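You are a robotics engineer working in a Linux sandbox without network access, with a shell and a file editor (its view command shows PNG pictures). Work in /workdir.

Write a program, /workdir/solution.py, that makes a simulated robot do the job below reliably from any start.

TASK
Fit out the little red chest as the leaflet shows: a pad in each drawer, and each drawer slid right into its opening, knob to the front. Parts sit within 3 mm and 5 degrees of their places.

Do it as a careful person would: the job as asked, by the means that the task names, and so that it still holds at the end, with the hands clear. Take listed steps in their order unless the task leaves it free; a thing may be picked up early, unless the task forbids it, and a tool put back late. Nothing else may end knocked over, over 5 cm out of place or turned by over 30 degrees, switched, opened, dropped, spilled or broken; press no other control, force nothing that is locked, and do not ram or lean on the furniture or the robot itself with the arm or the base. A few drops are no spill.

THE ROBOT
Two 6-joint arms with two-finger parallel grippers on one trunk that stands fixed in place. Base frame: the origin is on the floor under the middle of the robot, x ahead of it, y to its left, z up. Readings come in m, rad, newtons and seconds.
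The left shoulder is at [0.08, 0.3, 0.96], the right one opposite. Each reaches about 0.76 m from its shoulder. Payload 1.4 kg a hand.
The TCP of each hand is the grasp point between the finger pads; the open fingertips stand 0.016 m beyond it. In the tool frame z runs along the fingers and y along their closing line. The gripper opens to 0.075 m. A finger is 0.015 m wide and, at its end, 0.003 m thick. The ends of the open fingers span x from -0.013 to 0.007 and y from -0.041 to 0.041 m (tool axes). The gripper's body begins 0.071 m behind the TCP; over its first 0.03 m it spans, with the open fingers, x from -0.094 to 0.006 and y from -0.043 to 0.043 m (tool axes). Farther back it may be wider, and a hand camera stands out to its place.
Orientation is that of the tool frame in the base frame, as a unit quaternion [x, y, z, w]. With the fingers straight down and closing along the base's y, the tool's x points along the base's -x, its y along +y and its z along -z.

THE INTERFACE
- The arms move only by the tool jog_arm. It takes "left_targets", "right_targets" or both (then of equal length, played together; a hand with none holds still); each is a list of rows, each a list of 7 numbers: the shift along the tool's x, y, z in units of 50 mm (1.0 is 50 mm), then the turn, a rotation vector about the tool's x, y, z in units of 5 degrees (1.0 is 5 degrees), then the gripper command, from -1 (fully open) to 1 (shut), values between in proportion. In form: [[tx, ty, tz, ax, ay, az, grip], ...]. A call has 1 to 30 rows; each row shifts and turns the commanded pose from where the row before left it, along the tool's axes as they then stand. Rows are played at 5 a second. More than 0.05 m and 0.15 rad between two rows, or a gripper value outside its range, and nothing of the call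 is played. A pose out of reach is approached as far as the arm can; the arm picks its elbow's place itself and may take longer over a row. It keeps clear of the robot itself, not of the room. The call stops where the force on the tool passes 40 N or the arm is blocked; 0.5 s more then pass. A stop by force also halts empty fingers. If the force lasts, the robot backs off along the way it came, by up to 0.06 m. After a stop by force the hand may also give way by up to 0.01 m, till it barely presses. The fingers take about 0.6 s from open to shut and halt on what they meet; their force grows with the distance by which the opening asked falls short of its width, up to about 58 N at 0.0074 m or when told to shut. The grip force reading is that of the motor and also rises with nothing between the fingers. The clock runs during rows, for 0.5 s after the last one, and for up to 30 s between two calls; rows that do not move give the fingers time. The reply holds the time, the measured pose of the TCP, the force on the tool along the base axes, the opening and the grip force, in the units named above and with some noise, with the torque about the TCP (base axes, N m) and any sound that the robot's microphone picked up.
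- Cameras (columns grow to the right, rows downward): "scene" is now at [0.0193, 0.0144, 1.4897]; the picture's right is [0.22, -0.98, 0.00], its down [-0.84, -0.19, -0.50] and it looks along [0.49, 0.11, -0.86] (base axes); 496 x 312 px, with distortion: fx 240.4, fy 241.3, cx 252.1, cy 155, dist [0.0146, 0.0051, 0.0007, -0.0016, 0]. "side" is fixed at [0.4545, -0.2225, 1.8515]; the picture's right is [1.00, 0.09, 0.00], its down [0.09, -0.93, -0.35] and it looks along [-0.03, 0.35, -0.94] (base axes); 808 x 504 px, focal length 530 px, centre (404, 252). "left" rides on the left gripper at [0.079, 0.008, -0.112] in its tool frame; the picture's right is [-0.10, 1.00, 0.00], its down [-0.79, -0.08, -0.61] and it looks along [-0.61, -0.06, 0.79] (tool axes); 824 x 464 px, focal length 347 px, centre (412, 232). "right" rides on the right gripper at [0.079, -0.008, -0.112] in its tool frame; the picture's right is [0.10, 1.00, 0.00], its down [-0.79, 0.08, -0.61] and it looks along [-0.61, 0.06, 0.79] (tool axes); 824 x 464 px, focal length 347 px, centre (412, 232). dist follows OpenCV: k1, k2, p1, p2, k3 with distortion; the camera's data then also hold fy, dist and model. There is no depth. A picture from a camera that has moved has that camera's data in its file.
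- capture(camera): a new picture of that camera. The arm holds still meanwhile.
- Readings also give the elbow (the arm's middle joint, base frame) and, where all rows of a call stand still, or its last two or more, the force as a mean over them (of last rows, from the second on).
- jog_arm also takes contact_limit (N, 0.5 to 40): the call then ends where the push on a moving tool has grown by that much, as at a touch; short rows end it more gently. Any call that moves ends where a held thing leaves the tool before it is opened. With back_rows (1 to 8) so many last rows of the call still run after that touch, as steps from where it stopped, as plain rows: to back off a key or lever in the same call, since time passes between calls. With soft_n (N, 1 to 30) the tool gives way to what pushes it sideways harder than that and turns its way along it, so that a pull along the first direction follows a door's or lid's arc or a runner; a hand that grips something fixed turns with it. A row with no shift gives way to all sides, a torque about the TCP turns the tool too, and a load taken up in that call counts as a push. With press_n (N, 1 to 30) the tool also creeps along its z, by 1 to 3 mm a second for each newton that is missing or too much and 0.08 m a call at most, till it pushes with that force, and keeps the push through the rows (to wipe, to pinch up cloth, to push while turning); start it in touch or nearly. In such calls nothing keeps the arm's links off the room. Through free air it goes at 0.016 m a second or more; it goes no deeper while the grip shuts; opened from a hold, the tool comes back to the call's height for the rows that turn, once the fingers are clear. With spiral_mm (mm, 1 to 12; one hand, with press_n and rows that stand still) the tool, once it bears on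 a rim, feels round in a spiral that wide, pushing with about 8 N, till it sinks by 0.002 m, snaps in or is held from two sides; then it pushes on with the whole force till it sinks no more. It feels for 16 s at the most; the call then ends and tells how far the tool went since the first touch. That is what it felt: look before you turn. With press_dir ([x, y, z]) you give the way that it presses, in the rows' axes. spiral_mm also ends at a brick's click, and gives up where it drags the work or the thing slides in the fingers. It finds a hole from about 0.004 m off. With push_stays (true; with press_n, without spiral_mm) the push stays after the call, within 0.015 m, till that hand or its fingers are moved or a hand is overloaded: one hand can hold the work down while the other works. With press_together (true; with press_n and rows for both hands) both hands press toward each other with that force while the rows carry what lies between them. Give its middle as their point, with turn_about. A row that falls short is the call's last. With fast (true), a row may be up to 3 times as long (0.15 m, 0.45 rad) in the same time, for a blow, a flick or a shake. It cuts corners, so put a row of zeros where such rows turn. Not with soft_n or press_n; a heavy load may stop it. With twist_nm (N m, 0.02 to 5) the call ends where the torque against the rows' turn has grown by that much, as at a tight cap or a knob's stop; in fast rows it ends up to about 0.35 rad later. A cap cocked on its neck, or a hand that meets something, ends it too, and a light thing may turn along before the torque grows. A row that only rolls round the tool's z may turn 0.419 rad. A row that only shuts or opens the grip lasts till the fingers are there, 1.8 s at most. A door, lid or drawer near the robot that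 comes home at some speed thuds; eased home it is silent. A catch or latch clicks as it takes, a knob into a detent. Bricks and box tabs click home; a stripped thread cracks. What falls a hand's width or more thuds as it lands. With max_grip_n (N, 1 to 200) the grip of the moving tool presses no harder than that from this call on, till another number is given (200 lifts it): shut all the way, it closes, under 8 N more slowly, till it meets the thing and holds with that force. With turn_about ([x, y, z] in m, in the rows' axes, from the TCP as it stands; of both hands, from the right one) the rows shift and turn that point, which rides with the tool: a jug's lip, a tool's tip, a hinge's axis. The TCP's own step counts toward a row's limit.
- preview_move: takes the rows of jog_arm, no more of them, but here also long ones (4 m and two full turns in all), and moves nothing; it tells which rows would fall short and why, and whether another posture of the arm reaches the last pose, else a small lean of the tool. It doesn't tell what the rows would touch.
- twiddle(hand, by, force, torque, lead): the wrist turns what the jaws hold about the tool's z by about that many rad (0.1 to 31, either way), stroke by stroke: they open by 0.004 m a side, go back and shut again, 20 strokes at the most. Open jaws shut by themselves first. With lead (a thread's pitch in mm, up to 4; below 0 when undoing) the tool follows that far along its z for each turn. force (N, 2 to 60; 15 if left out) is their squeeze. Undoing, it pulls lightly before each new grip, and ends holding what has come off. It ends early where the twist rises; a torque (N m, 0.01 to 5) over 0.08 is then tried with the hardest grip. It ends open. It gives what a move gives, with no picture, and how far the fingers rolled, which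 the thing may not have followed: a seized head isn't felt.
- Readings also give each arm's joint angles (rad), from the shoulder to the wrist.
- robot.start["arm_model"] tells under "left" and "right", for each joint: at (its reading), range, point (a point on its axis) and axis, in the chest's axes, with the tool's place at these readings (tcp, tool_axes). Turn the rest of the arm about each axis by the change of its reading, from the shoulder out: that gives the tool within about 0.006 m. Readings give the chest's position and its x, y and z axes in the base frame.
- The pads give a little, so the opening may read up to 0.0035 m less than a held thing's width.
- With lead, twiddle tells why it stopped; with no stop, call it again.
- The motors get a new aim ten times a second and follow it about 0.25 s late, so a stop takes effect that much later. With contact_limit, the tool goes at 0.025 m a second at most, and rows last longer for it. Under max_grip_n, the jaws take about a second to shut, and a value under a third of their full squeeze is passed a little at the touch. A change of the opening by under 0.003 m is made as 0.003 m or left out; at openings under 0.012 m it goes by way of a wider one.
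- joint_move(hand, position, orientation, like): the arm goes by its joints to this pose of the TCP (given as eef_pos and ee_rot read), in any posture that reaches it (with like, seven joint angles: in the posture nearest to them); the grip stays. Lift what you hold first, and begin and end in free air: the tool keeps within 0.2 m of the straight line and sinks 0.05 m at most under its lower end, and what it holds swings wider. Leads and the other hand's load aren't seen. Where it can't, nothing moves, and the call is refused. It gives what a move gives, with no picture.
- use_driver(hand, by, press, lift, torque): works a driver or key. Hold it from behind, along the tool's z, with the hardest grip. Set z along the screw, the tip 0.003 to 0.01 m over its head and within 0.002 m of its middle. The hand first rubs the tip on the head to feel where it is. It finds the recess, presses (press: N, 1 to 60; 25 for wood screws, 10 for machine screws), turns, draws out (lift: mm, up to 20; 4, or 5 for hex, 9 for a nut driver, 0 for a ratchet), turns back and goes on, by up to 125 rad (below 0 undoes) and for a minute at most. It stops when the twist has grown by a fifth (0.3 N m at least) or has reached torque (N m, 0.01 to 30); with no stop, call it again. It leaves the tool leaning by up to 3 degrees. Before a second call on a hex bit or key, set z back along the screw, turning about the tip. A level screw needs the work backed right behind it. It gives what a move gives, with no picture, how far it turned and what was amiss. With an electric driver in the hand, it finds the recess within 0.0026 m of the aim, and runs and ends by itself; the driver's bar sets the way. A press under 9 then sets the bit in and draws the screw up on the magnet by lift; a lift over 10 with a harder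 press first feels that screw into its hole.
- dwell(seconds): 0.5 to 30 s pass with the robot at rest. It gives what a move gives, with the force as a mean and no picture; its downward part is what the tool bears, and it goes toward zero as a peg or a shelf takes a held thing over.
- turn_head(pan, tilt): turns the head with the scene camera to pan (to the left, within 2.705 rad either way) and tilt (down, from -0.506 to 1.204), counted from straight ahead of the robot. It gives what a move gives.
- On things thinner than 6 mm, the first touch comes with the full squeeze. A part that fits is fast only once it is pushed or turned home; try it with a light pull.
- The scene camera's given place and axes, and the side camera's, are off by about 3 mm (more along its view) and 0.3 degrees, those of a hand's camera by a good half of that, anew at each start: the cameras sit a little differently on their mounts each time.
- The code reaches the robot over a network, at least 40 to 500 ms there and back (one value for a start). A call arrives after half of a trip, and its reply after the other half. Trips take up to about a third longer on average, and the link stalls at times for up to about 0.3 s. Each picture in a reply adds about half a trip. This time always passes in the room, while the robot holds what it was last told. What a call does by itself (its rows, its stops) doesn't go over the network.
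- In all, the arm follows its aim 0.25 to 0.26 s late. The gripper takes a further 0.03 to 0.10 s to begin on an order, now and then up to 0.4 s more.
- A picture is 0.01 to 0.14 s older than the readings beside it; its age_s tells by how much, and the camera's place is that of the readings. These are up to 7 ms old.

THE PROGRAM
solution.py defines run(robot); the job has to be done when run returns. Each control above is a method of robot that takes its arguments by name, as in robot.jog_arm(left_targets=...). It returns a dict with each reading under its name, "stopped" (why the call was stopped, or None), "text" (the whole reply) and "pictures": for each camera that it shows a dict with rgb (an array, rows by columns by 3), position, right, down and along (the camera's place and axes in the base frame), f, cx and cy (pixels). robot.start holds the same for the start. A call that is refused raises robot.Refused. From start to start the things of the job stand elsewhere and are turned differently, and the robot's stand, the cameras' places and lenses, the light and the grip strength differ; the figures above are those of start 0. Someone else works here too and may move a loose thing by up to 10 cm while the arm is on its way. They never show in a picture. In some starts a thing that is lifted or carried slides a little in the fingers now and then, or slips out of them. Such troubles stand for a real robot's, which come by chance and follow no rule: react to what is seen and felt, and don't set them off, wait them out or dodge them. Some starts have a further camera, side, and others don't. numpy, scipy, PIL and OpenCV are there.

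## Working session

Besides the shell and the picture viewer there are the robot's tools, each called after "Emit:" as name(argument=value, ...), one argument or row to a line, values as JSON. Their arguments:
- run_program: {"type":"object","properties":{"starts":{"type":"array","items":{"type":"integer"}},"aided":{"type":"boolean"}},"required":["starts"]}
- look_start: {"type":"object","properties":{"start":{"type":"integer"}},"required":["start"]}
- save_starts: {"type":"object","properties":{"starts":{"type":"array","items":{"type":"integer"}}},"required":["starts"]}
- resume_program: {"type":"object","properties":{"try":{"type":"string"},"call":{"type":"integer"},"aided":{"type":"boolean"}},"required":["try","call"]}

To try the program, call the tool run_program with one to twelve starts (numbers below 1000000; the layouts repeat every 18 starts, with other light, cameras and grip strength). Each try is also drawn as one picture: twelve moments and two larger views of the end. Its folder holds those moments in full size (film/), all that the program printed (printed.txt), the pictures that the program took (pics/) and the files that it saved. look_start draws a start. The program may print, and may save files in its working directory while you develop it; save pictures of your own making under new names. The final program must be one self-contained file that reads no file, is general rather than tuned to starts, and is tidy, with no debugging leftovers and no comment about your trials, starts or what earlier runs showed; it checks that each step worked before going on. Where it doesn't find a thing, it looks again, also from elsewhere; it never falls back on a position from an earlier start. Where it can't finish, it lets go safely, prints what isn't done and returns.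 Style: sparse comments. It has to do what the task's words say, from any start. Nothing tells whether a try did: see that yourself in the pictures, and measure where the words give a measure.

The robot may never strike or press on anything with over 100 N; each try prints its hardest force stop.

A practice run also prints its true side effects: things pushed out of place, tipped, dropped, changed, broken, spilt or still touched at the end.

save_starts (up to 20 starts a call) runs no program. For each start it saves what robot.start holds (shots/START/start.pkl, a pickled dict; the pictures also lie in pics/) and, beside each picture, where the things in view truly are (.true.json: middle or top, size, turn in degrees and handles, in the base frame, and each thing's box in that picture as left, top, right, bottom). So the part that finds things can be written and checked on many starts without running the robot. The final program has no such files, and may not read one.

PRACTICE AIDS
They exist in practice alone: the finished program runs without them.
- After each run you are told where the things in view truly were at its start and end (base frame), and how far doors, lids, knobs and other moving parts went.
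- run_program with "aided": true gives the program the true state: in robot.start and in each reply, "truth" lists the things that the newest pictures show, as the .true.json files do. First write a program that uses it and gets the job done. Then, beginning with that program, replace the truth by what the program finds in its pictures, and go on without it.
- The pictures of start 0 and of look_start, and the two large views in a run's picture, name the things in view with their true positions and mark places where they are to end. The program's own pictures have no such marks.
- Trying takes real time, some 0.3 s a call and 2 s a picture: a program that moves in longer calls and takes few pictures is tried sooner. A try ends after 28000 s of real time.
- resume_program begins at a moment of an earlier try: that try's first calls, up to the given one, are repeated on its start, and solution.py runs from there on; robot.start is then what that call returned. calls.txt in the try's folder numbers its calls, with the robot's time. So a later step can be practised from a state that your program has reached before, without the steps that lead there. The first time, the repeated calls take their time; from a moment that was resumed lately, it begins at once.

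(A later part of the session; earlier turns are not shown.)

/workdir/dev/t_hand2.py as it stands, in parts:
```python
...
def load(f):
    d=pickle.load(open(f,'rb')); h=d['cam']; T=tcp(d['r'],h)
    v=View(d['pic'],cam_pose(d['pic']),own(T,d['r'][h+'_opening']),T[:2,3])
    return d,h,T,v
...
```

```bash
cd /workdir; cat src/h_handler.py
```

```text
# ---------------------------------------------------------------- handling

class Handler(Observer):
    """The single actions. Each measures first, checks what it did, and raises Trouble if that is amiss."""

    def reach(self, arm, T):
        q, slack = arm.joints(T)
        if slack < 0:
            raise Trouble(f"out of the {arm.name} arm's reach")
        self.travel(arm, q)

    def holding(self, arm):
        least, most = (0.024, 0.05) if arm.load.kind in PADS else (0.051, 0.059)
        return least < arm.opening < most

    def regard(self, arm, view):
        """Find the load between the fingers anew, as it may have slid."""
        load = arm.load.squeezed(arm.opening)
        T, support, _ = refit(view, load, arm.pose @ arm.held, self.world.items(), GRIPPED, SLIPPED)
        if support < 0.28 or not self.holding(arm):
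            raise Trouble(f"the {arm.load.kind} part isn't held as it should be")
        arm.held = inv(arm.pose) @ T

    def release(self, arm, T):
        """Open the fingers; their load is then taken to be at T."""
        thing, arm.load = arm.load, None
        arm.grip(OPENING[thing.kind] - 0.004)
        thing.T = T

    def withdraw(self, arm, height=0.04):
        arm.follow([arm.nearest(raised(arm.pose, height))], SLOW)

    def pick(self, arm, thing, grasp):
        arm.grip(OPENING[thing.kind])
        view = self.inspect(arm, thing, thing.T @ grasp)
        if thing.kind in DRAWERS and knob_lead(view, thing, self.world.items(thing)) < -0.15:
            thing.T = turned(thing.T)
            raise Trouble(f"the {thing.kind} drawer's knob is at its other end")
        if thing.inside:
            self.check_pad(view, thing)
        above, at = descent(thing.T @ grasp)
        if self.world.clearance(placed(at, hand_balls(arm.opening)), thing) < 0.001:
            raise Trouble(f"no room for the fingers at the {thing.kind} part")
        self.reach(arm, above)
        arm.line([at], SLOW)
        if gap(arm.pose, at)[0] > 0.009:
            raise Trouble(f"the fingers met something at the {thing.kind} part")
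        arm.settle(at, 0.002)
        held = inv(arm.pose) @ thing.T
        arm.grip(0.0)
        arm.load, arm.held = thing, held
        thing.lose()
        if not self.holding(arm):
            self.release(arm, thing.last)
            self.withdraw(arm)
            raise Trouble(f"the fingers missed the {thing.kind} part")
        arm.line([above], SLOW)
        self.regard(arm, arm.look())

    def put(self, arm, place):
        self.reach(arm, raised(place, 0.03) @ inv(arm.held))
        with contextlib.suppress(Trouble):
            self.regard(arm, arm.look())
        if arm.opening < SHUT:
            raise Trouble(f"the {arm.load.kind} part has slipped out")
        arm.line([raised(place, 0.008) @ inv(arm.held)], SLOW)
        arm.line([raised(place, -0.001) @ inv(arm.held)], CREEP, False)
        self.release(arm, flat(arm.pose @ arm.held))
        self.withdraw(arm)

    def drag(self, arm, thing, path, place):
        """Draw a part over the table with the fingertips on it, or in it."""
        arm.grip(SHUT)
        self.inspect(arm, thing, thing.T @ path[0])
        above, start, end = thing.T @ path
        self.reach(arm, above)
        arm.line([raised(start, 0.012)], SLOW)
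        arm.line([raised(start, -0.005)], CREEP, False)
        thing.T = place
        arm.line([raised(end, -0.005)], 2 * CREEP, False)
        arm.line([raised(arm.pose, 0.015)], CREEP, False)
        self.withdraw(arm)

    def push(self, arm, stroke, style, count):
        """Push the chest at one spot, the fingers following that spot as it turns."""
        chest, hand, lag = self.world.chest, PUSH_HANDS[style], 0.014 if HOOKED[style] else 0.004
        arm.grip(SHUT)
        yaw = np.arctan2(*(chest.T[:3, 3] - arm.base)[1::-1])
        self.inspect(arm, chest, pose(p=chest.T[:3, 3]) @ rz(yaw) @ shift(-0.09, 0, 0.07) @ tool(0, 0.3))
        states = chest.T @ pushed(PUSH_TWISTS[stroke], np.linspace(0, count, 4 * count + 1))
        frames = states @ PUSH_FRAMES[stroke]
        self.reach(arm, frames[0] @ shift(-0.016) @ hand)
        arm.line([frames[0] @ shift(-0.002) @ hand], SLOW)
        chest.T = states[len(states) // 2]
        arm.line(frames @ shift(lag) @ hand, 2 * CREEP, False)
        chest.T = states[-1]
        arm.line([frames[-1] @ shift(-0.018) @ hand], SLOW)

    def fill(self, arm, drawer, filling):
        """Set the held pad into the drawer, and see that it lies on the drawer's floor."""
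        pad = arm.load
        self.regard(arm, self.inspect(arm, drawer, drawer.T @ filling[0] @ inv(arm.held)))
        self.reach(arm, drawer.T @ filling[0] @ inv(arm.held))
        self.regard(arm, arm.look())
        path = drawer.T @ filling @ inv(arm.held)
        arm.settle(path[0], 0.002)
        arm.line(path[1:2], SLOW)
        arm.settle(path[1], 0.002)
        arm.line(path[2:], CREEP, False)
        self.release(arm, None)
        for _ in range(4):
            if arm.opening < 0.056:
                arm.grip(0.04)
                arm.line([raised(arm.pose, 0.005)], CREEP, False)
                arm.grip(0.062)
        self.withdraw(arm)
        drawer.inside = [(pad.kind, SEATED)]
        self.world.parts.remove(pad)
        self.check_pad(self.inspect(arm, drawer, path[-1]), drawer)

    def check_pad(self, view, drawer):
        kind = drawer.inside[0][0]
        place = lodging(view, drawer, kind)
        drawer.inside = [] if place is None else [(kind, place)]
        if place is None:
            self.world.parts.append(Thing(kind, last=drawer.T))
        if not drawer.seated():
            raise Trouble(f"the {drawer.kind} drawer's pad isn't seated")

    def tamp(self, arm, drawer, hand):
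        """Stroke a pad that is caught on the rim into its drawer, and press it down."""
        arm.grip(SHUT)
        near = drawer.T @ shift(z=0.05) @ hand
        with contextlib.suppress(Trouble):
            self.check_pad(self.inspect(arm, drawer, near), drawer)
        if drawer.inside and not drawer.seated():
            above, *stroke = drawer.T @ tamping(drawer.inside[0][1]) @ hand
            self.reach(arm, above)
            arm.line(stroke, CREEP, False)
            self.withdraw(arm)
            self.check_pad(self.inspect(arm, drawer, near), drawer)

    def sight(self, arm):
        """Measure the chest and the load in one picture; returns the load's pose in the chest's frame."""
        view, chest = arm.look(), self.world.chest
        T, support, _ = refit(view, chest, chest.T, arm.carried(arm.pose), NEAR, ROUGH)
        if support < 0.22:
            raise Trouble("the chest isn't where it was")
        chest.T = T
        self.regard(arm, view)
        return inv(T) @ arm.pose @ arm.held

    def slide(self, arm, cell, sliding):
        """Slide the held drawer more than half way into its cell."""
        world, chest = self.world, self.world.chest
        self.regard(arm, self.inspect(arm, chest, chest.T @ sliding[0] @ inv(arm.held)))
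        self.reach(arm, chest.T @ sliding[0] @ inv(arm.held))
        try:
            self.sight(arm)
            for stage in (sliding[1:2], sliding[2:6], sliding[6:]):
                path = chest.T @ stage @ inv(arm.held)
                arm.line(path, CREEP, False)
                if len(path) == 1:
                    arm.settle(path[0])
                place = self.sight(arm)
                miss = (place - stage[-1]) @ (0, 0.045, 0, 1)
                note('    miss', np.round(miss[:3] * 1000, 1))
                if np.linalg.norm(miss) > 0.008:
                    raise Trouble(f"the {arm.load.kind} drawer missed its opening")
        except Trouble:
            depth = (inv(sliding[0]) @ inv(chest.T) @ arm.pose @ arm.held)[1, 3]
            arm.line([pose(p=-depth * chest.T[:3, 1]) @ arm.pose], 2 * CREEP, False)
            raise
        self.release(arm, None)
        world.set_in(cell, home(cell)[1, 3] - place[1, 3])
        arm.line([raised(arm.pose, 0.012), pose(p=0.03 * UP - 0.02 * chest.T[:3, 1]) @ arm.pose], SLOW)

    def gauge(self, arm, cell, near):
        """Measure how far the drawers in the chest stand out."""
        world, chest = self.world, self.world.chest
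        view = self.inspect(arm, chest, near)
        for i, drawer in enumerate(world.drawers[:len(world.out)]):
            others = [item for item in chest.items() if item[0] not in (drawer.kind, *PADS)]
            T, support, _ = fit(view, drawer, chest.T @ home(i) @ shift(y=-world.out[i]), others, DRAWN)
            if support > 0.3:
                world.set_in(i, -(inv(chest.T @ home(i)) @ T)[1, 3])

    def poke(self, arm, cell, style):
        """Push a drawer home by its knob."""
        world, chest = self.world, self.world.chest
        arm.grip(SHUT)
        self.gauge(arm, cell, chest.T @ poking(cell, world.out[cell])[style, 0])
        start, end = chest.T @ poking(cell, world.out[cell])[style]
        self.reach(arm, start)
        arm.settle(start)
        arm.line([end], 1.5 * CREEP, False)
        world.set_in(cell, min(world.out[cell] / 2, 0.002))
        arm.line([pose(p=-0.025 * chest.T[:3, 1]) @ end], SLOW)
        self.gauge(arm, cell, arm.pose)
```

```bash
cd /workdir; cat src/i_fitter.py; cat dev/harness.py dev/lib.py dev/ed.py dev/brief.sh
```

```text
# ---------------------------------------------------------------- planning

BLOCKED = 2.5


class NoWay(Trouble):
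    pass


def cheapest(cost):
    return np.unravel_index(np.argmin(cost), cost.shape)


def bulk(path, opening):
    return placed(path, hand_balls(opening)).reshape(-1, 4)


class Fitter(Handler):
    """Chooses the next action from the map alone, so that it can go on from whatever has happened."""

    def __init__(self, robot):
        super().__init__(robot)
        self.reserved = []

    def crowding(self, balls, *but):
        """Cost of each row of balls for the parts that are in its way, or nearly."""
        cost = np.zeros(balls.shape[:-2])
        for thing in self.world.things(*but):
            distance = thing.distance(balls)
            cost += np.where(distance > 0.004, 40 * np.maximum(0.014 - distance, 0),
                             np.inf if thing is self.world.chest else BLOCKED)
        return cost

    def effort(self, paths, opening, *but, margin=0.0):
        """Cost, for each arm, of each path of tool poses; infinite where that arm can't follow it."""
        cost = np.full((2,) + paths.shape[:-3], np.inf)
        for arm, own in zip(self.arms, cost):
            q, slack = arm.joints(paths)
            good = slack.min(-1) > 0.04 + 5 * margin
            if good.any():
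                balls = arm.balls(q[good], opening).reshape(good.sum(), -1, 4)
                free = (self.world.room(balls) > 0.01 + margin) & (self.world.headroom(balls) > 0.003)
                strain = 3 * np.maximum(0.22 - slack.min(-1)[good], 0)
                own[good] = np.where(free, strain + self.crowding(balls, *but), np.inf)
        return cost + self.whim(cost.shape)

    def grasping(self, thing, places):
        """Cost of each grasp of the thing at each place, for each arm."""
        return GRASP_COSTS + self.effort(descent(places[:, None] @ GRASPS[thing.kind]), OPENING[thing.kind], thing)

    def spacing(self, thing, places, solids):
        """Distance of the thing at each place from these balls, seen from above."""
        points = apply(places, grid(*np.linspace(-SHAPES[thing.kind].half, SHAPES[thing.kind].half, 4).T, [0]))
        balls = np.vstack([np.zeros((1, 4)), *solids])
        balls = balls[balls[:, 2] - balls[:, 3] < TABLE + 0.045]
        distance, index = cKDTree(balls[:, :2]).query(points[..., :2])
        return (distance - balls[index, 3]).min(-1)

    def berths(self, thing, places):
        """Cost of leaving the thing at each place."""
        world = self.world
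        others = [placed(other.T, outline(other.kind)) for other in world.things(thing)]
        space = np.minimum(self.spacing(thing, places, others + self.reserved[-1:]), world.footing(thing.kind, places))
        good = (space > 0.02) & (world.room(placed(places, outline(thing.kind))) > 0.035)
        unwelcome = self.spacing(thing, places, self.reserved) < 0.025
        return np.where(good, 15 * np.maximum(0.045 - space, 0) + 1.2 * unwelcome, np.inf)

    def places(self, thing):
        places = grid(np.arange(0.24, 0.64, 0.035), np.arange(-0.5, 0.5, 0.035), np.arange(12) * np.pi / 6)
        places = on_table(*(places + self.random.uniform(-0.5, 0.5, places.shape) * (0.02, 0.02, 0.5)).T)
        return places[self.berths(thing, places) < np.inf]

    def dragging(self, thing):
        """Places to drag the thing to, the hand's first and last poses for that, their costs, and what is swept."""
        angle, length = grid(np.arange(16) * np.pi / 8, (0.03, 0.05, 0.075, 0.1, 0.13, 0.16, 0.2)).T
        ways = np.c_[np.cos(angle), np.sin(angle)]
        hooked = thing.kind in DRAWERS and not thing.inside
        play = hooked / abs(ways / (0.018, 0.034)).max(1)
        places, ends = (thing.T @ shift(*(ways.T * way)) for way in (length, length + play))
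        hands = drag_hands(0.025 if thing.inside else 0.022, SHAPES[thing.kind].height)
        awkward = 0.3 * (1 + hands[:, 2, 2])
        best = np.argsort(self.effort(descent(thing.T @ hands), SHUT, thing) + awkward)[:, :16].ravel()
        first, last = np.broadcast_arrays(thing.T @ hands[best], ends[:, None] @ hands[best])
        paths = np.stack([raised(first, 0.045), first, last], 2)
        swept = placed(np.linspace(thing.T, places, 9, axis=1)[:, 1:], outline(thing.kind)).reshape(len(ways), -1, 4)
        cost = self.crowding(swept, thing) + 6 * length + np.where(self.world.room(swept) > 0.004, 0, np.inf)
        return places, paths, cost[:, None] + awkward[best] + self.effort(paths, SHUT, thing), swept

    def make_room(self, balls, *but):
        """Move one part out of the way of these balls; returns whether there was one."""
        self.reserved.append(balls)
        for part in self.world.things(self.world.chest, *but):
            if part.distance(balls) <= 0.004:
                if len(self.reserved) > 5:
                    raise Trouble("the parts block each other")
                self.bring(part, rest=lambda grasps: 0.0)
                return True
        return False

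    def bring(self, thing, goal=np.inf, rest=lambda grasps: np.inf):
        """Take the next step towards holding the thing by a grasp that the goal allows, or leaving it at rest.

        goal is the cost of going on with each arm and grasp; rest gives that of each place.
        Returns the arm and the grasp's number once the thing is held in such a way.
        """
        now = self.grasping(thing, thing.T[None])[:, 0]
        holding, places = np.broadcast_to(goal, now.shape), None
        if (now + goal).min() > 1.3:
            dragged, paths, drags, swept = self.dragging(thing)
            places = np.concatenate([dragged, self.places(thing)])
            grasps = self.grasping(thing, places)
            grasps[grasps >= BLOCKED] = np.inf
            berths = self.berths(thing, places) + 1.5 * gap(places, thing.T)[0]
            for _ in range(3):
                lying = berths + np.minimum(rest(grasps), 1 + (grasps + holding[:, None]).min((0, 2)))
                holding = np.minimum(goal, (grasps + lying[:, None]).min(1))
            drags = drags + 1.5 + lying[:len(dragged), None]
            if drags.min() < (now + holding).min():
                a, p, h = cheapest(drags)
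                if not self.make_room(np.vstack([swept[p], bulk(paths[p, h], SHUT)]), thing):
                    self.drag(self.arms[a], thing, inv(thing.T) @ paths[p, h], dragged[p])
                return None
        a, g = cheapest(now + holding)
        if (now + holding)[a, g] == np.inf:
            raise NoWay(f"no way to handle the {thing.kind} part")
        grasp = GRASPS[thing.kind][g]
        if self.make_room(bulk(descent(thing.T @ grasp), OPENING[thing.kind]), thing):
            return None
        self.pick(self.arms[a], thing, grasp)
        if holding[a, g] == np.broadcast_to(goal, now.shape)[a, g]:
            return a, g
        self.put(self.arms[a], places[np.argmin(grasps[a, :, g] + lying)])
        return None

    def supply(self, cell):
        """Work towards a pad in this cell's drawer."""
        drawer = self.world.drawers[cell]
        rivals = [other for other, kind in zip(self.world.drawers, PADS) if kind == PADS[cell] and not other.inside]
        pads = sorted((part for part in self.world.parts if part.kind == PADS[cell]),
                      key=lambda pad: sum(gap(pad.T, other.T)[0] * (1 if other is drawer else -1) for other in rivals))
        paths = drawer.T @ FILLINGS[:, [0, 1, 3]] @ GRASPS[PADS[cell]][:, None, None]
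        for pad in pads:
            cost = self.effort(paths, 0.06, drawer, pad)
            with contextlib.suppress(NoWay):
                if cost.min() > 0.7:
                    self.bring(drawer, rest=lambda grasps: 3 * np.sort(grasps, 2)[..., :4].mean(2).min(0))
                elif held := self.bring(pad, np.where(cost < BLOCKED, cost, np.inf).min(2)):
                    self.fill(self.arms[held[0]], drawer, FILLINGS[cost[held].argmin()])
                return
        raise NoWay(f"no way to get a pad into the {drawer.kind} drawer")

    def seat(self, drawer):
        hands = pointing(*grid(np.arange(12) * np.pi / 6, (0.2, 0.45, 0.7), (0, 1.57, -1.57)).T)
        paths = drawer.T @ tamping(drawer.inside[0][1]) @ hands[:, None]
        cost = self.effort(paths, SHUT, drawer) + hands[:, 2, 2]
        a, h = cheapest(cost)
        if not self.make_room(bulk(paths[h], SHUT), drawer):
            self.tamp(self.arms[a], drawer, hands[h])

    def access(self, chests, cell, margin=0.0):
        """Cost of sliding this cell's drawer into the chest at these poses, by arm, pose, grasp and side."""
        world = self.world
        ways = chests[:, None, None] @ SLIDINGS[cell][:, [0, 4, 7]]
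        paths = ways[:, None] @ GRASPS["teal"][:SLIDING_GRASPS, None, None]
        but = world.chest, world.drawers[cell]
        cost = self.effort(paths, 0.068, *but, margin=margin)
        pokes = self.effort(chests[:, None, None] @ poking(cell, 0.04), SHUT, *world.things(), margin=margin)
        return cost + pokes.min((0, 2))[:, None, None]

    def corridor(self, chest):
        return placed(chest, grid(np.linspace(-0.07, 0.07, 8), np.linspace(-0.18, -0.05, 8), [0.02], [0.01]))

    def turn_chest(self, cell):
        """Search for pushes after which the chest's front can be reached, and make the first."""
        world, chest = self.world, self.world.chest
        parts = world.things(chest)

        def final(states, margin):
            """Cost of the chest staying at these poses."""
            cost = np.max([self.access(states, c, margin).min((0, 2, 3)) for c in range(cell, 4)], 0)
            return np.minimum(cost, 1.5) + np.where(cost < np.inf, 0, np.inf)

        def standing(states):
            return (world.footing("chest", states) > 0.015) & (world.room(placed(states, outline("chest"))) > 0.012)

        def hit(balls):
            return np.stack([part.distance(balls) <= 0.004 for part in parts], -1)

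        goals = on_table(*grid(np.arange(0.26, 0.64, 0.03), np.arange(-0.4, 0.4, 0.03), np.arange(24) * np.pi / 12).T)
        goals = goals[standing(goals)]
        entries = goals[:, None] @ np.array([SLIDINGS[c, 0, i] for c in (0, 3) for i in (0, 7)]) @ GRASPS["teal"][0]
        goals = goals[np.any([arm.joints(entries)[1].min(1) > 0.1 for arm in self.arms], 0)]
        goals = goals[world.room(self.corridor(goals)) > 0.035]
        if not len(goals):
            raise Trouble("no place for the chest")
        goals = cKDTree(np.c_[goals[:, :2, 3] / 0.035, goals[:, :2, 0] / 0.35])

        moves = pushed(PUSH_TWISTS, 1.0)
        hands = np.stack([PUSH_FRAMES @ shift(-0.016), moves @ PUSH_FRAMES], 1)[:, None] @ PUSH_HANDS[:, None]
        beam, best = [(0.0, chest.T, [], np.zeros(len(parts), bool))], (np.inf, None)
        for _ in range(18):
            grown = []
            for cost, state, plan, moved in beam:
                after = state @ moves
                efforts = PUSH_COSTS + self.effort(state @ hands, SHUT, *world.things(), margin=0.004)
                for stroke in np.flatnonzero(standing(after) & (efforts.min((0, 2)) < np.inf)):
                    a, h = cheapest(efforts[:, stroke])
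                    going_on = bool(plan) and plan[-1][0] == stroke and efforts[plan[-1][1], stroke, plan[-1][2]] < 1
                    a, h = plan[-1][1:3] if going_on else (a, h)
                    balls = np.vstack([bulk(state @ hands[stroke, h], SHUT),
                                       placed(after[stroke], outline("chest") + (0, 0, 0, 0.006))])
                    now = moved | hit(balls)
                    price = (0.4 if going_on else 1.0) + efforts[a, stroke, h] + 1.2 * (now.sum() - moved.sum())
                    price += 15 * max(min(np.hypot(*(after[stroke, :3, 3] - arm.base)[:2]) for arm in self.arms) - 0.5, 0)
                    grown.append((cost + price, after[stroke], plan + [(stroke, a, h, balls)], now))
            if not grown:
                break
            states = np.array([node[1] for node in grown])
            costs = np.array([node[0] for node in grown])
            to_go = goals.query(np.c_[states[:, :2, 3] / 0.035, states[:, :2, 0] / 0.35])[0]
            for i in [i for i in np.argsort(costs) if to_go[i] < 0.8 and costs[i] < best[0]][:25]:
                total = costs[i] + 2 * final(states[i, None], 0.008)[0]
                if total < best[0]:
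                    best = total, grown[i]
            beam, taken = [], set()
            for i in np.argsort(costs + 0.9 * to_go):
                key = tuple(np.round(np.r_[states[i, :2, 3] / 0.02, yaw_of(states[i]) / 0.2]))
                if key not in taken and len(beam) < 14 and costs[i] + 0.4 * to_go[i] + 0.4 < best[0]:
                    beam.append(grown[i])
                    taken.add(key)
        if best[1] is None:
            raise Trouble("no way to push the chest round")
        _, state, plan, _ = best[1]
        count = 1 + (len(plan) > 1 and plan[1][:3] == plan[0][:3])
        self.reserved += [np.vstack([self.corridor(state)] + [step[3] for step in plan])]
        if not self.make_room(np.vstack([step[3] for step in plan[:count]])):
            stroke, a, h, _ = plan[0]
            self.push(self.arms[a], stroke, h, count)

    def fetch(self):
        """Bring in a part that lies out of reach, before the chest comes to stand in the way."""
        for part in self.world.parts:
            if self.grasping(part, part.T[None]).min() == np.inf:
                with contextlib.suppress(NoWay):
                    self.bring(part, rest=lambda grasps: 3 * grasps.min((0, 2)))
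                    return True
        return False

    def install(self, cell):
        """Work towards this cell's drawer being in the chest."""
        world, chest, drawer = self.world, self.world.chest, self.world.drawers[cell]
        cost = self.access(chest.T[None], cell)[:, 0]
        if cost.min() == np.inf:
            return self.fetch() or self.turn_chest(cell)
        self.reserved.append(self.corridor(chest.T))
        a, g, side = cheapest(cost)
        way = chest.T @ SLIDINGS[cell, side]
        if self.make_room(np.vstack([bulk(way @ GRASPS[drawer.kind][g], 0.068),
                                     *placed(way, outline(drawer.kind) + (0, 0, 0, 0.006))]), drawer):
            return
        goal = np.full((2, len(GRASP_COSTS)), np.inf)
        goal[:, :SLIDING_GRASPS] = np.where(cost < BLOCKED, cost, np.inf).min(2)
        if held := self.bring(drawer, goal):
            self.slide(self.arms[held[0]], cell, SLIDINGS[cell, cost[held].argmin()])

    def close(self, cell):
        world = self.world
        paths = world.chest.T @ poking(cell, world.out[cell])
        cost = self.effort(paths, SHUT, world.chest)
        a, style = cheapest(cost)
        if cost.min() == np.inf:
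            self.turn_chest(cell)
        elif not self.make_room(bulk(paths[style], SHUT)):
            self.poke(self.arms[a], cell, style)

    def advance(self):
        """Do the next thing that the job needs; returns False when nothing is left."""
        world, cell = self.world, len(self.world.out)
        self.reserved = []
        if world.out and max(world.out) > 0.0015:
            self.close(int(np.argmax(world.out)))
        elif cell == 4:
            return False
        elif not self.front_known:
            self.find_front()
        elif not world.drawers[cell].inside:
            if self.access(world.chest.T[None], cell).min() < np.inf:
                self.reserved.append(self.corridor(world.chest.T))
            self.reserved.append(np.zeros((0, 4)))
            self.supply(cell)
        elif not world.drawers[cell].seated():
            self.seat(world.drawers[cell])
        else:
            self.install(cell)
        return True

    def set_down(self, arm):
        """Put the load on a free spot nearby, away from whatever has gone missing."""
        world, thing = self.world, arm.load
        view = self.head_view(*HEAD[0])
        self.review(view)
        self.find(view, LEVEL)
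        self.reserved = [np.array([[*lost.last[:3, 3], 0.14] for lost in self.missing()]).reshape(-1, 4)]
        places = np.concatenate([[flat(thing.last), flat(arm.pose @ arm.held)], self.places(thing)])
        cost = self.effort(descent(places @ inv(arm.held)), OPENING[thing.kind])[self.arms.index(arm)]
        cost += self.berths(thing, places).clip(0, 9) + 3 * gap(places, arm.pose @ arm.held)[0]
        self.put(arm, places[cost.argmin()])

    def free_hand(self):
        """Let go safely of whatever is held, and park the arm."""
        arm = self.busy
        if arm is None:
            return
        if arm.load:
            arm.grip(0.0)
            if arm.opening < SHUT:
                arm.load = None
        if arm.load:
            self.withdraw(arm, 0.02)
            self.set_down(arm)
        if self.missing() or self.setbacks > 1:
            self.withdraw(arm, max(TABLE + 0.14 - arm.pose[2, 3], 0.02))
        self.park(arm)

    def work(self):
        """Returns whether the job is done."""
        troubles = 0
        for _ in range(90):
            try:
                self.free_hand()
                self.survey()
                if not self.advance():
                    return True
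                self.setbacks = max(self.setbacks - 1, 0)
            except (Trouble, self.robot.Refused) as trouble:
                print("Looking again:", trouble)
                troubles += 1
                self.setbacks += 1
                if troubles > 15:
                    break
        return False


def run(robot):
    fitter = Fitter(robot)
    for arm in fitter.arms:
        fitter.park(arm)
    if not fitter.work():
        print("Not done")
# dev wrapper: logs every action against the truth, saves overlays of the hand fits
from lib import *
import lib
LOG=open('log.txt','w') if os.getcwd()!='/workdir/dev' else sys.stdout
def log(*a): print(*a,file=LOG,flush=True)
def xy(T): return 'None' if T is None else '(%.0f,%.0f,%.0f)'%(T[0,3]*1000,T[1,3]*1000,np.degrees(yaw_of(T)))
S={}
def name(k): return k if isinstance(k,str) else 'sq'+k[0]
class Spy:
    def __init__(s,robot): s.r=robot; s.start=robot.start; s.Refused=robot.Refused; s.n=0; s.last=robot.start; s.truth=None; s.k=0; s.p=0; S['spy']=s
    def __getattr__(s,name):
        def call(**k):
            s.n+=1
            r=getattr(s.r,name)(**k)
            if name=='capture': s.truth=r.get('truth'); s.pic=r['pictures'][k['camera']]; s.p=s.n
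            else:
                s.last=r
                if 'sound' in r.get('text','') or 'hear' in r.get('text',''): log('  SOUND',s.n,[l for l in r['text'].split('\n') if 'sound' in l or 'hear' in l])
            if r.get('stopped'): log('  STOP',s.n,name,r['stopped'][:150])
            return r
        return call
    def near(s,T,r=0.06):
        out=[]
        for t in s.truth or []:
            if t['name']!='leaflet' and np.hypot(*(np.array(t['centre'][:2])-T[:2,3]))<r:
                G=truth_pose(t); out.append('%s(%.0f,%.0f,%.0f z%.0f%s)'%(t['name'].split()[0 if 'pad' in t['name'] else 1],G[0,3]*1000,G[1,3]*1000,t['yaw'],t['centre'][2]*1000-740,' t%.0f'%t['tilt'] if t['tilt']>0.9 else ''))
        return ' '.join(out)
_fit=lib.fit
def fit(view,thing,start,others,spread):
    r=_fit(view,thing,start,others,spread); spy=S['spy']
    if view.size[0]>400:
        if spread!=ROUGH or len(others)<3: log('      fit',spy.p,thing.kind,'%.2f'%r[1],'moved',vec(inv(start)@r[0]))
        S.setdefault('fits',[]).append((thing.kind,r[1],r[0])); spy.k+=1
        if spread not in (ROUGH,GRIPPED) or r[1]>S.get('best',(0,0))[1] or S['best'][0]!=spy.p:
            if spread==ROUGH: S['best']=(spy.p,r[1])
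            cv2.imwrite(f'v{spy.p:04d}_{name(thing.kind)}.jpg',draw(view,thing.items(r[0])+others),[1,88])
            pickle.dump(dict(pic={k:v for k,v in spy.pic.items() if k!='rgb'},T=view.T,kind=thing.kind,inside=thing.inside,start=start,others=others,spread=spread,result=r,truth=spy.truth,opening=S['f'].busy.opening,mount=S['f'].busy.mount,arm=S['f'].busy.name),open(f'f{spy.p:04d}_{name(thing.kind)}.pkl','wb'))
    return r
lib.fit=fit
VERBOSE=[0]
_play=Arm.play
def play(self,aims,free):
    q0=self.q.copy()
    try: _play(self,aims,free)
    finally:
        e=self.forward(aims[-1])[:3,3]-self.pose[:3,3]
        if VERBOSE[0] or np.linalg.norm(e)>(0.018 if free else 0.02): log('      play',self.robot.n,len(aims),'free' if free else '','lag',np.round(e*1000),'at',np.round(self.pose[:3,3]*1000),'q3 %.2f'%self.q[2])
Arm.play=play
def wrap_action(name,describe):
    inner=getattr(Fitter,name)
    def outer(self,*a):
        log(f'{self.robot.n:4d} {name}',describe(self,*a))
        S['target']=a[1] if name=='fill' else self.world.chest if name=='slide' else None
        try: return inner(self,*a)
        except Trouble as e: log('   !!',name,e); raise
    setattr(Fitter,name,outer)
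def which(G,g): return int(np.argmin([abs(x-g).sum() for x in G]))
wrap_action('pick',lambda s,arm,t,g:f'{arm.name} {t.kind} {xy(t.T)} g{which(GRASPS[t.kind],g)}')
wrap_action('put',lambda s,arm,p:f'{arm.name} {xy(p)}')
wrap_action('drag',lambda s,arm,t,path,p:f'{arm.name} {t.kind} {xy(t.T)}>{xy(p)} lean %.1f'%np.arccos(-path[0,2,2]))
wrap_action('push',lambda s,arm,st,h,c:f'{arm.name} {xy(s.world.chest.T)} stroke {st} x{c} hand {h}{"H" if HOOKED[h] else ""} > {xy(s.world.chest.T@pushed(PUSH_TWISTS[st],float(c)))}')
wrap_action('fill',lambda s,arm,d,f:f'{arm.name} {d.kind} {xy(d.T)}')
wrap_action('slide',lambda s,arm,c,sl:f'{arm.name} cell {c} side {which(SLIDINGS[c],sl)} {xy(s.world.chest.T)}')
wrap_action('poke',lambda s,arm,c,st:f'{arm.name} cell {c} style {st}')
wrap_action('tamp',lambda s,arm,d,h:f'{arm.name} {d.kind}')
wrap_action('find_front',lambda s:'')
wrap_action('set_down',lambda s,arm:'')
_measure=Fitter.measure
def measure(self,arm,view,thing):
    T0=thing.T; S['fits']=[]
    try: _measure(self,arm,view,thing)
    finally: log('    measure',self.robot.p,thing.kind,np.round([f[1] for f in S['fits']],2),xy(T0),'>',xy(thing.T),'|',self.robot.near(thing.T))
Fitter.measure=measure
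_regard=Fitter.regard
def regard(self,arm,view):
    _regard(self,arm,view); t=S.get('target'); tr=self.robot.truth
    if t is not None and t.T is not None and tr:
        L=arm.pose@arm.held; names={'chest':'drawer chest case','black':'brooch pad','cream':'ring pad'}
        def true(kind,T):
            c=[x for x in tr if x['name']==names.get(kind,'card drawer')]
            return min(c,key=lambda x:np.linalg.norm(np.array(x['centre'])-T[:3,3])) if c else None
        a,b=true(t.kind,t.T),true(arm.load.kind,L)
        if a and b:
            c=(0,0,0.011) if arm.load.kind in PADS else (0,-0.0075,0.015)
            e=apply(inv(t.T)@L,c)[0]-apply(inv(facing(truth_pose(a),t.T)),b['centre'])[0]
            log('      in-hand error',np.round(e*1000,1),'tilt est %.0f true %.0f'%(np.degrees(np.arccos((inv(t.T)@L)[2,2])),b['tilt']))
Fitter.regard=regard
_gauge=Fitter.gauge
def gauge(self,*a):
    _gauge(self,*a); log('    out',np.round(np.array(self.world.out)*1000,1))
Fitter.gauge=gauge
_survey=Fitter.survey
def survey(self):
    w=self.world; before={t:t.T for t in [w.chest]+w.parts}
    try: _survey(self)
    finally:
        for t,T in before.items():
            if T is not t.T: log('    survey',self.robot.p,t.kind,xy(T),'>',xy(t.T),'|',self.robot.near(t.T if t.T is not None else t.last,0.02 if t.T is not None else 0.15) if t.T is not None or t.last is not None else '')
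Fitter.survey=survey
_init=Fitter.__init__
def init(self,robot): S['f']=self; _init(self,robot)
Fitter.__init__=init
lib.note=log
def report(truth):
    """errors of the end state against the leaflet"""
    c=[t for t in truth if 'chest' in t['name']][0]; C=truth_pose(c); out=[]
    for t in truth:
        if 'pad' in t['name'] or t['name']=='card drawer':
            p=apply(inv(C),t['centre'])[0]*1000; out.append('%s(%.0f,%.0f,%.0f)'%(t['name'][0],*p))
    return ' '.join(out)
def run(robot):
    spy=Spy(robot); t=time.time()
    try: lib.run(spy)
    finally: log('end calls',spy.n,'clock',spy.last.get('clock'),'real %.0f'%(time.time()-t))
import glob,pickle,os,sys,time
_src=''.join(open(f).read() for f in sorted(glob.glob('/workdir/src/[a-z]_*.py')))
_fn=f'/tmp/_all{os.getuid()}.py'
try:
    if not os.path.exists(_fn) or open(_fn).read()!=_src: open(_fn,'w').write(_src)
except OSError: pass
exec(compile(_src,_fn,'exec'))
np.set_printoptions(precision=2,suppress=True,linewidth=180)
cam_pose=camera_pose
def tcp(r,h): return pose(Rotation.from_quat(r[h+'_ee_rot']).as_matrix(),r[h+'_eef_pos'])
def own(T,opening):
    return [apply(T,BODY)]+[apply(T,(FINGER+(0,opening/2,0))*(1,s,1)) for s in (1,-1)]
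def truth_pose(t):
    T=on_table(*t['centre'][:2],np.radians(t['yaw']))
    return T@shift(y=0.0075) if t['name']=='card drawer' else T@shift(y=-0.0965) if t['name']=='leaflet' else T
def vec(T):
    v=to_vector(T); return ' '.join('%.1f'%x for x in v[:3]*1000)+' / '+' '.join('%.1f'%x for x in np.degrees(v[3:]))
def draw(view,items,k=1,gamma=0.7):
    im=(np.clip(view.rgb*0.5,0,1)**gamma*255).astype(np.uint8)[...,::-1].copy()
    im=cv2.resize(im,None,fx=k,fy=k,interpolation=cv2.INTER_CUBIC)
    for kind,T in items:
        P=apply(T,SHAPES[kind].edge); P=P[cast(view.origin,P-view.origin,items)[0]>0.998]; U=view.project(P); U=U[view.sample(view.open,U)>.5]
        for u in U: cv2.circle(im,tuple(np.round((u+.5)*k-.5).astype(int).clip(-9999,9999).tolist()),1 if k>2 else 0,(0,255,0),-1)
    return im
def note(*a): pass
def load_fit(path):
    """view and record of a fit saved by the harness"""
    d=pickle.load(open(path,'rb')); folder=os.path.dirname(path); n=int(os.path.basename(path)[1:5])
    import json
    f=min(glob.glob(f'{folder}/pics/*_{d["arm"]}.json'),key=lambda j:(abs(np.array(json.load(open(j))['position'])-d['pic']['position']).sum().round(4),abs(int(os.path.basename(j).split('_')[0])-n*1.1)))[:-4]+'png'
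    pic=dict(d['pic'],rgb=cv2.imread(f)[...,::-1]); T=d['T']@inv(d['mount'])
    view=View(pic,d['T'],own(T,d['opening']),T[:2,3]); d['tool']=T
    return view,d
def sub(p,*pairs):
    p='/workdir/'+p; s=open(p).read()
    for a,b in pairs:
        assert a in s,(p,a)
        s=s.replace(a,b)
    open(p,'w').write(s)
def between(p,start,end,new):
    p='/workdir/'+p; s=open(p).read(); a=s.index(start); b=s.index(end,a) if end else len(s)
    open(p,'w').write(s[:a]+new+s[b:])
# brief.sh folder : the log without the routine lines
grep -vE "^      fit|^    survey 6 |^    measure|in-hand|^    miss|^    lodging|^    out" /workdir/runs/$1/log.txt | cut -c1-${2:-140}
```

```bash
cd /workdir; cat dev/x_self.py; ls runs | tail -8; cat runs/021*/printed.txt | cut -c1-400 | head -60; cat dev/t_push.py; cat dev/t_plan.py; cat dev/plans.sh
```

```text
from harness import *
def run(robot):
    spy=Spy(robot); f=Fitter(spy); w=f.world; rng=np.random.default_rng(0); out=[]
    for arm in f.arms: f.park(arm)
    for arm in f.arms:
        S0=pose(p=(0.33,0.2*arm.side,0.9))@tool(0,0.3); f.reach(arm,S0); n=0
        while n<220:
            T=pose(p=(rng.uniform(0.17,0.36),arm.side*rng.uniform(-0.2,0.45),rng.uniform(0.76,0.85)))@tool(rng.uniform(-3.14,3.14),rng.uniform(-0.3,0.8))
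            q,sl=arm.joints(T)
            if sl<0.04: continue
            b=arm.balls(q,0.075); r=float(w.room(b))
            if r<0.0 or r>=0.04 and rng.random()>0.15: continue
            q1=arm.nearest(raised(T,0.12)); Q=np.vstack([arm.aim,np.linspace(arm.aim,q1,6)[1:],q]); P=arm.chain(Q,np.zeros(9))[2]
            rows=np.c_[to_vector(inv(P[:-1])@P[1:])/np.repeat((0.05,np.radians(5)),3),-np.ones(len(P)-1)]
            try: text=spy.preview_move(**{arm.name+'_targets':rows.tolist()})['text']
            except spy.Refused as e: text='REF '+str(e)
            out.append((arm.name,T,q,r,text)); n+=1
        f.park(arm)
    pickle.dump(out,open('self.pkl','wb'))
018_start7
019_start1
019_start7
020_start1
020_start14
020_start4
020_start7
021_start4
from lib import *
import re
for f in sys.argv[1:]:
    L=open(f'../runs/{f}/log.txt').read().split('\n'); cur=None; rows=[]
    for l in L:
        m=re.search(r'chest\((-?\d+),(-?\d+),(-?\d+)',l); p=re.search(r'push (\w+) .*stroke (\d+) x(\d) hand (\w+)',l)
        if p: rows.append([p.groups(),None,None])
        elif m and rows:
            T=on_table(int(m[1])/1000,int(m[2])/1000,np.radians(int(m[3])))
            if rows[-1][1] is None: rows[-1][1]=T
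            elif rows[-1][2] is None: rows[-1][2]=T
            if len(rows)>1 and rows[-2][2] is None: rows[-2][2]=T
    for (arm,st,c,h),A,B in rows:
        if A is None or B is None: continue
        F=PUSH_FRAMES[int(st)]; D=inv(A)@B; P=pushed(PUSH_TWISTS[int(st)],float(c))
        def s(D): E=inv(F)@D@F; return '%4.0f %4.0f %4.0f'%(*(F[:2,:2].T@D[:2,3]*1000),np.degrees(yaw_of(D)))
        H=PUSH_HANDS[int(h.strip('H'))]
        print(f,arm[0],'stroke %2s x%s hand %3s'%(st,c,h),'aside %3.0f'%((inv(F)[1,3])*-1000),'z',H[:3,2],'pred',s(P),'| real',s(D))
# offline test of the planner: true layouts, actions succeed as planned (pushes with noise)
from lib import *
import lib
K=pickle.load(open('kinds.pkl','rb'))
class Rob:
    def __init__(s,n):
        s.start=pickle.load(open(f'../shots/{n}/start.pkl','rb')); s.pic=pickle.load(open(glob.glob(f'../runs/00[67]_start{n}/shot01.pkl')[0],'rb'))['pic']
    def turn_head(s,**k): pass
    def capture(s,camera): return {'pictures':{'scene':s.pic}}
def xy(T): return '(%d,%d,%d)'%(T[0,3]*100,T[1,3]*100,np.degrees(yaw_of(T)))
class Dry(Fitter):
    def say(s,t): s.acts.append(t); s.frames.append([(t.kind,t.T.copy()) for t in s.world.things()])
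    def pick(s,arm,thing,grasp): arm.load,arm.held=thing,inv(grasp); thing.lose()
    def put(s,arm,place): t=arm.load; t.T=place; arm.load=None; s.say(f'{arm.name[0]}:{t.kind}>{xy(place)}')
    def drag(s,arm,t,hand,place): t.T=place@rz(s.rng.normal()*0.1); s.say(f'{arm.name[0]}:DRAG {t.kind}>{xy(place)}')
    def push(s,arm,stroke,hand,count):
        c=s.world.chest; c.T=c.T@pushed(PUSH_TWISTS[stroke]*(1+s.rng.normal(size=3)*0.15),float(count)); s.say(f'{arm.name[0]}:PUSH{stroke}{"H" if HOOKED[hand] else ""}x{count}>{xy(c.T)}')
    def fill(s,arm,d,f): d.inside=[(arm.load.kind,SEATED)]; s.world.parts.remove(arm.load); arm.load=None; s.say(arm.name[0]+':fill')
    def slide(s,arm,cell,sl): arm.load=None; s.world.set_in(cell,0.038); s.say(arm.name[0]+':slide')
    def poke(s,arm,cell,style): s.world.set_in(cell,0.0)
def dry(n,seed=0,jolt=False):
    f=Dry(Rob(n)); f.acts=[]; f.frames=[]; f.rng=np.random.default_rng(seed); w=f.world; f.survey(); f.front_known=True
    for t in w.things():
        k,G=min([x for x in K[n] if x[0]==t.kind],key=lambda x:gap(x[1],t.T)[0]); t.T=facing(t.T,G)
    if jolt:
        for _ in range(200):
            t=w.chest if f.rng.random()<0.5 else w.parts[f.rng.integers(8)]; a=f.rng.uniform(0,6.28); T=shift(0.085*np.cos(a),0.085*np.sin(a))@t.T
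            b=placed(T,outline(t.kind))
            if w.clearance(b,t)>0.012 and w.footing(t.kind,T[None])[0]>0.005: t.T=T; f.acts.append(f'[{t.kind} jolted {xy(T)}]'); break
    t0=time.time(); ok=False; err=0
    for i in range(45):
        try:
            if not f.advance(): ok=True; break
        except Trouble as e:
            f.acts.append(f'!{e}'); err+=1
            if err>2: break
    print(n,'OK' if ok else 'FAIL','%.0fs'%(time.time()-t0),len(f.acts),' '.join(f.acts),flush=True)
    return f
if __name__=='__main__':
    a=sys.argv[1:]; seed=0
    if a and a[0].startswith('s'): seed=int(a.pop(0)[1:])
    for n in map(int,a) if a else range(18): dry(n,seed*100+n,seed>0)
export OMP_NUM_THREADS=1
(for s in "$@"; do python t_plan.py s$s 0 1 2 3 4 5 6 7 8; done > /tmp/p0.txt 2>&1 & for s in "$@"; do python t_plan.py s$s 9 10 11 12 13 14 15 16 17; done > /tmp/p1.txt 2>&1; wait)
cat /tmp/p0.txt /tmp/p1.txt > /tmp/plans.txt; grep -c OK /tmp/plans.txt; grep -v ' OK' /tmp/plans.txt; awk '{printf "%s:%s ",$1,$4}' /tmp/plans.txt
```

```bash
cd /workdir; cat > solution.py <<'E'
import sys
sys.path.insert(0,'/workdir/dev')
from harness import run
E
cd dev; python - <<'E'
import pickle,re,collections
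d=pickle.load(open('../runs/021_start4/self.pkl','rb'))
c=collections.Counter(re.sub(r'[-\d.]+','#',x[4])[:260] for x in d)
for k,v in c.most_common(6): print(v,repr(k))
E
grep -n "short" ../runs/020_start4/*.txt | cut -c1-300 | head; ls ../runs/020_start4 | grep -v "^[fv]0"; head -5 ../runs/020_start4/calls.txt | cut -c1-300; python t_push.py 020_start7 020_start1 020_start14 020_start4 2>&1 | tail -30
```

```text
433 'every row is in reach'
5 "left hand would fall short: row # (row #: the arm would meet the robot's body; short by # m and # rad; no clear posture reaches the last pose from here; it does with the tool turned by [#, #, #] rad about the base axes)"
2 "right hand would fall short: row # (row #: the arm would meet the robot's body; short by # m and # rad; no clear posture reaches the last pose from here; it does with the tool turned by [#, #, #] rad about the base axes)"
calls.txt
film
film.png
log.txt
pics
printed.txt
solution.py
1 3.3 s jog_arm
2 4.1 s joint_move
3 9.4 s jog_arm
4 10.2 s joint_move
5 11.4 s turn_head
020_start7 r stroke  2 x1 hand  22 aside  34 z [ 0.62 -0.42 -0.66] pred   32    9  -19 | real   31   -3  -17
020_start7 l stroke 10 x2 hand  15 aside -34 z [ 0.62  0.42 -0.66] pred   65   -7   38 | real   37    5   22
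020_start7 r stroke  2 x1 hand  22 aside  34 z [ 0.62 -0.42 -0.66] pred   32    9  -19 | real   30   -2  -18
020_start7 l stroke 10 x2 hand  15 aside -34 z [ 0.62  0.42 -0.66] pred   65   -7   38 | real   35    5   21
020_start7 r stroke  2 x1 hand  22 aside  34 z [ 0.62 -0.42 -0.66] pred   32    9  -19 | real   30   -2  -18
020_start7 l stroke 10 x2 hand  15 aside -34 z [ 0.62  0.42 -0.66] pred   65   -7   38 | real   34    4   20
020_start7 l stroke 10 x1 hand   6 aside -34 z [ 0.75  0.   -0.66] pred   32   -9   19 | real   30    2   14
020_start7 r stroke  0 x2 hand 31H aside   0 z [-0.44 -0.45 -0.78] pred   80    0    0 | real   80   -1    1
020_start7 l stroke  5 x2 hand 33H aside   0 z [-0.44  0.45 -0.78] pred   80    0    0 | real   74    4    3
020_start7 r stroke  5 x1 hand 25H aside   0 z [-0.63  0.   -0.78] pred   40    0    0 | real   33   -1    0
020_start7 r stroke  3 x2 hand  21 aside -34 z [ 0.43 -0.3  -0.85] pred   72   16   25 | real   66   18   30
020_start1 l stroke  5 x2 hand 33H aside   0 z [-0.44  0.45 -0.78] pred   80    0    0 | real   79    1    2
020_start1 r stroke  3 x1 hand  22 aside -34 z [ 0.62 -0.42 -0.66] pred   37    4   13 | real   33    4   13
020_start1 l stroke 10 x2 hand   2 aside -34 z [ 0.52  0.   -0.85] pred   65   -7   38 | real   57   10   33
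020_start1 l stroke  0 x1 hand 25H aside   0 z [-0.63  0.   -0.78] pred   40    0    0 | real   33   -1    0
020_start1 r stroke 15 x1 hand   7 aside -50 z [ 0.75  0.   -0.66] pred   31   -8   21 | real   26   -0   20
020_start4 l stroke  5 x1 hand 25H aside   0 z [-0.63  0.   -0.78] pred   40    0    0 | real   32   -1    0
020_start4 l stroke  2 x1 hand  17 aside  34 z [ 0.24 -0.17 -0.96] pred   32    9  -19 | real   37   -2  -17
```

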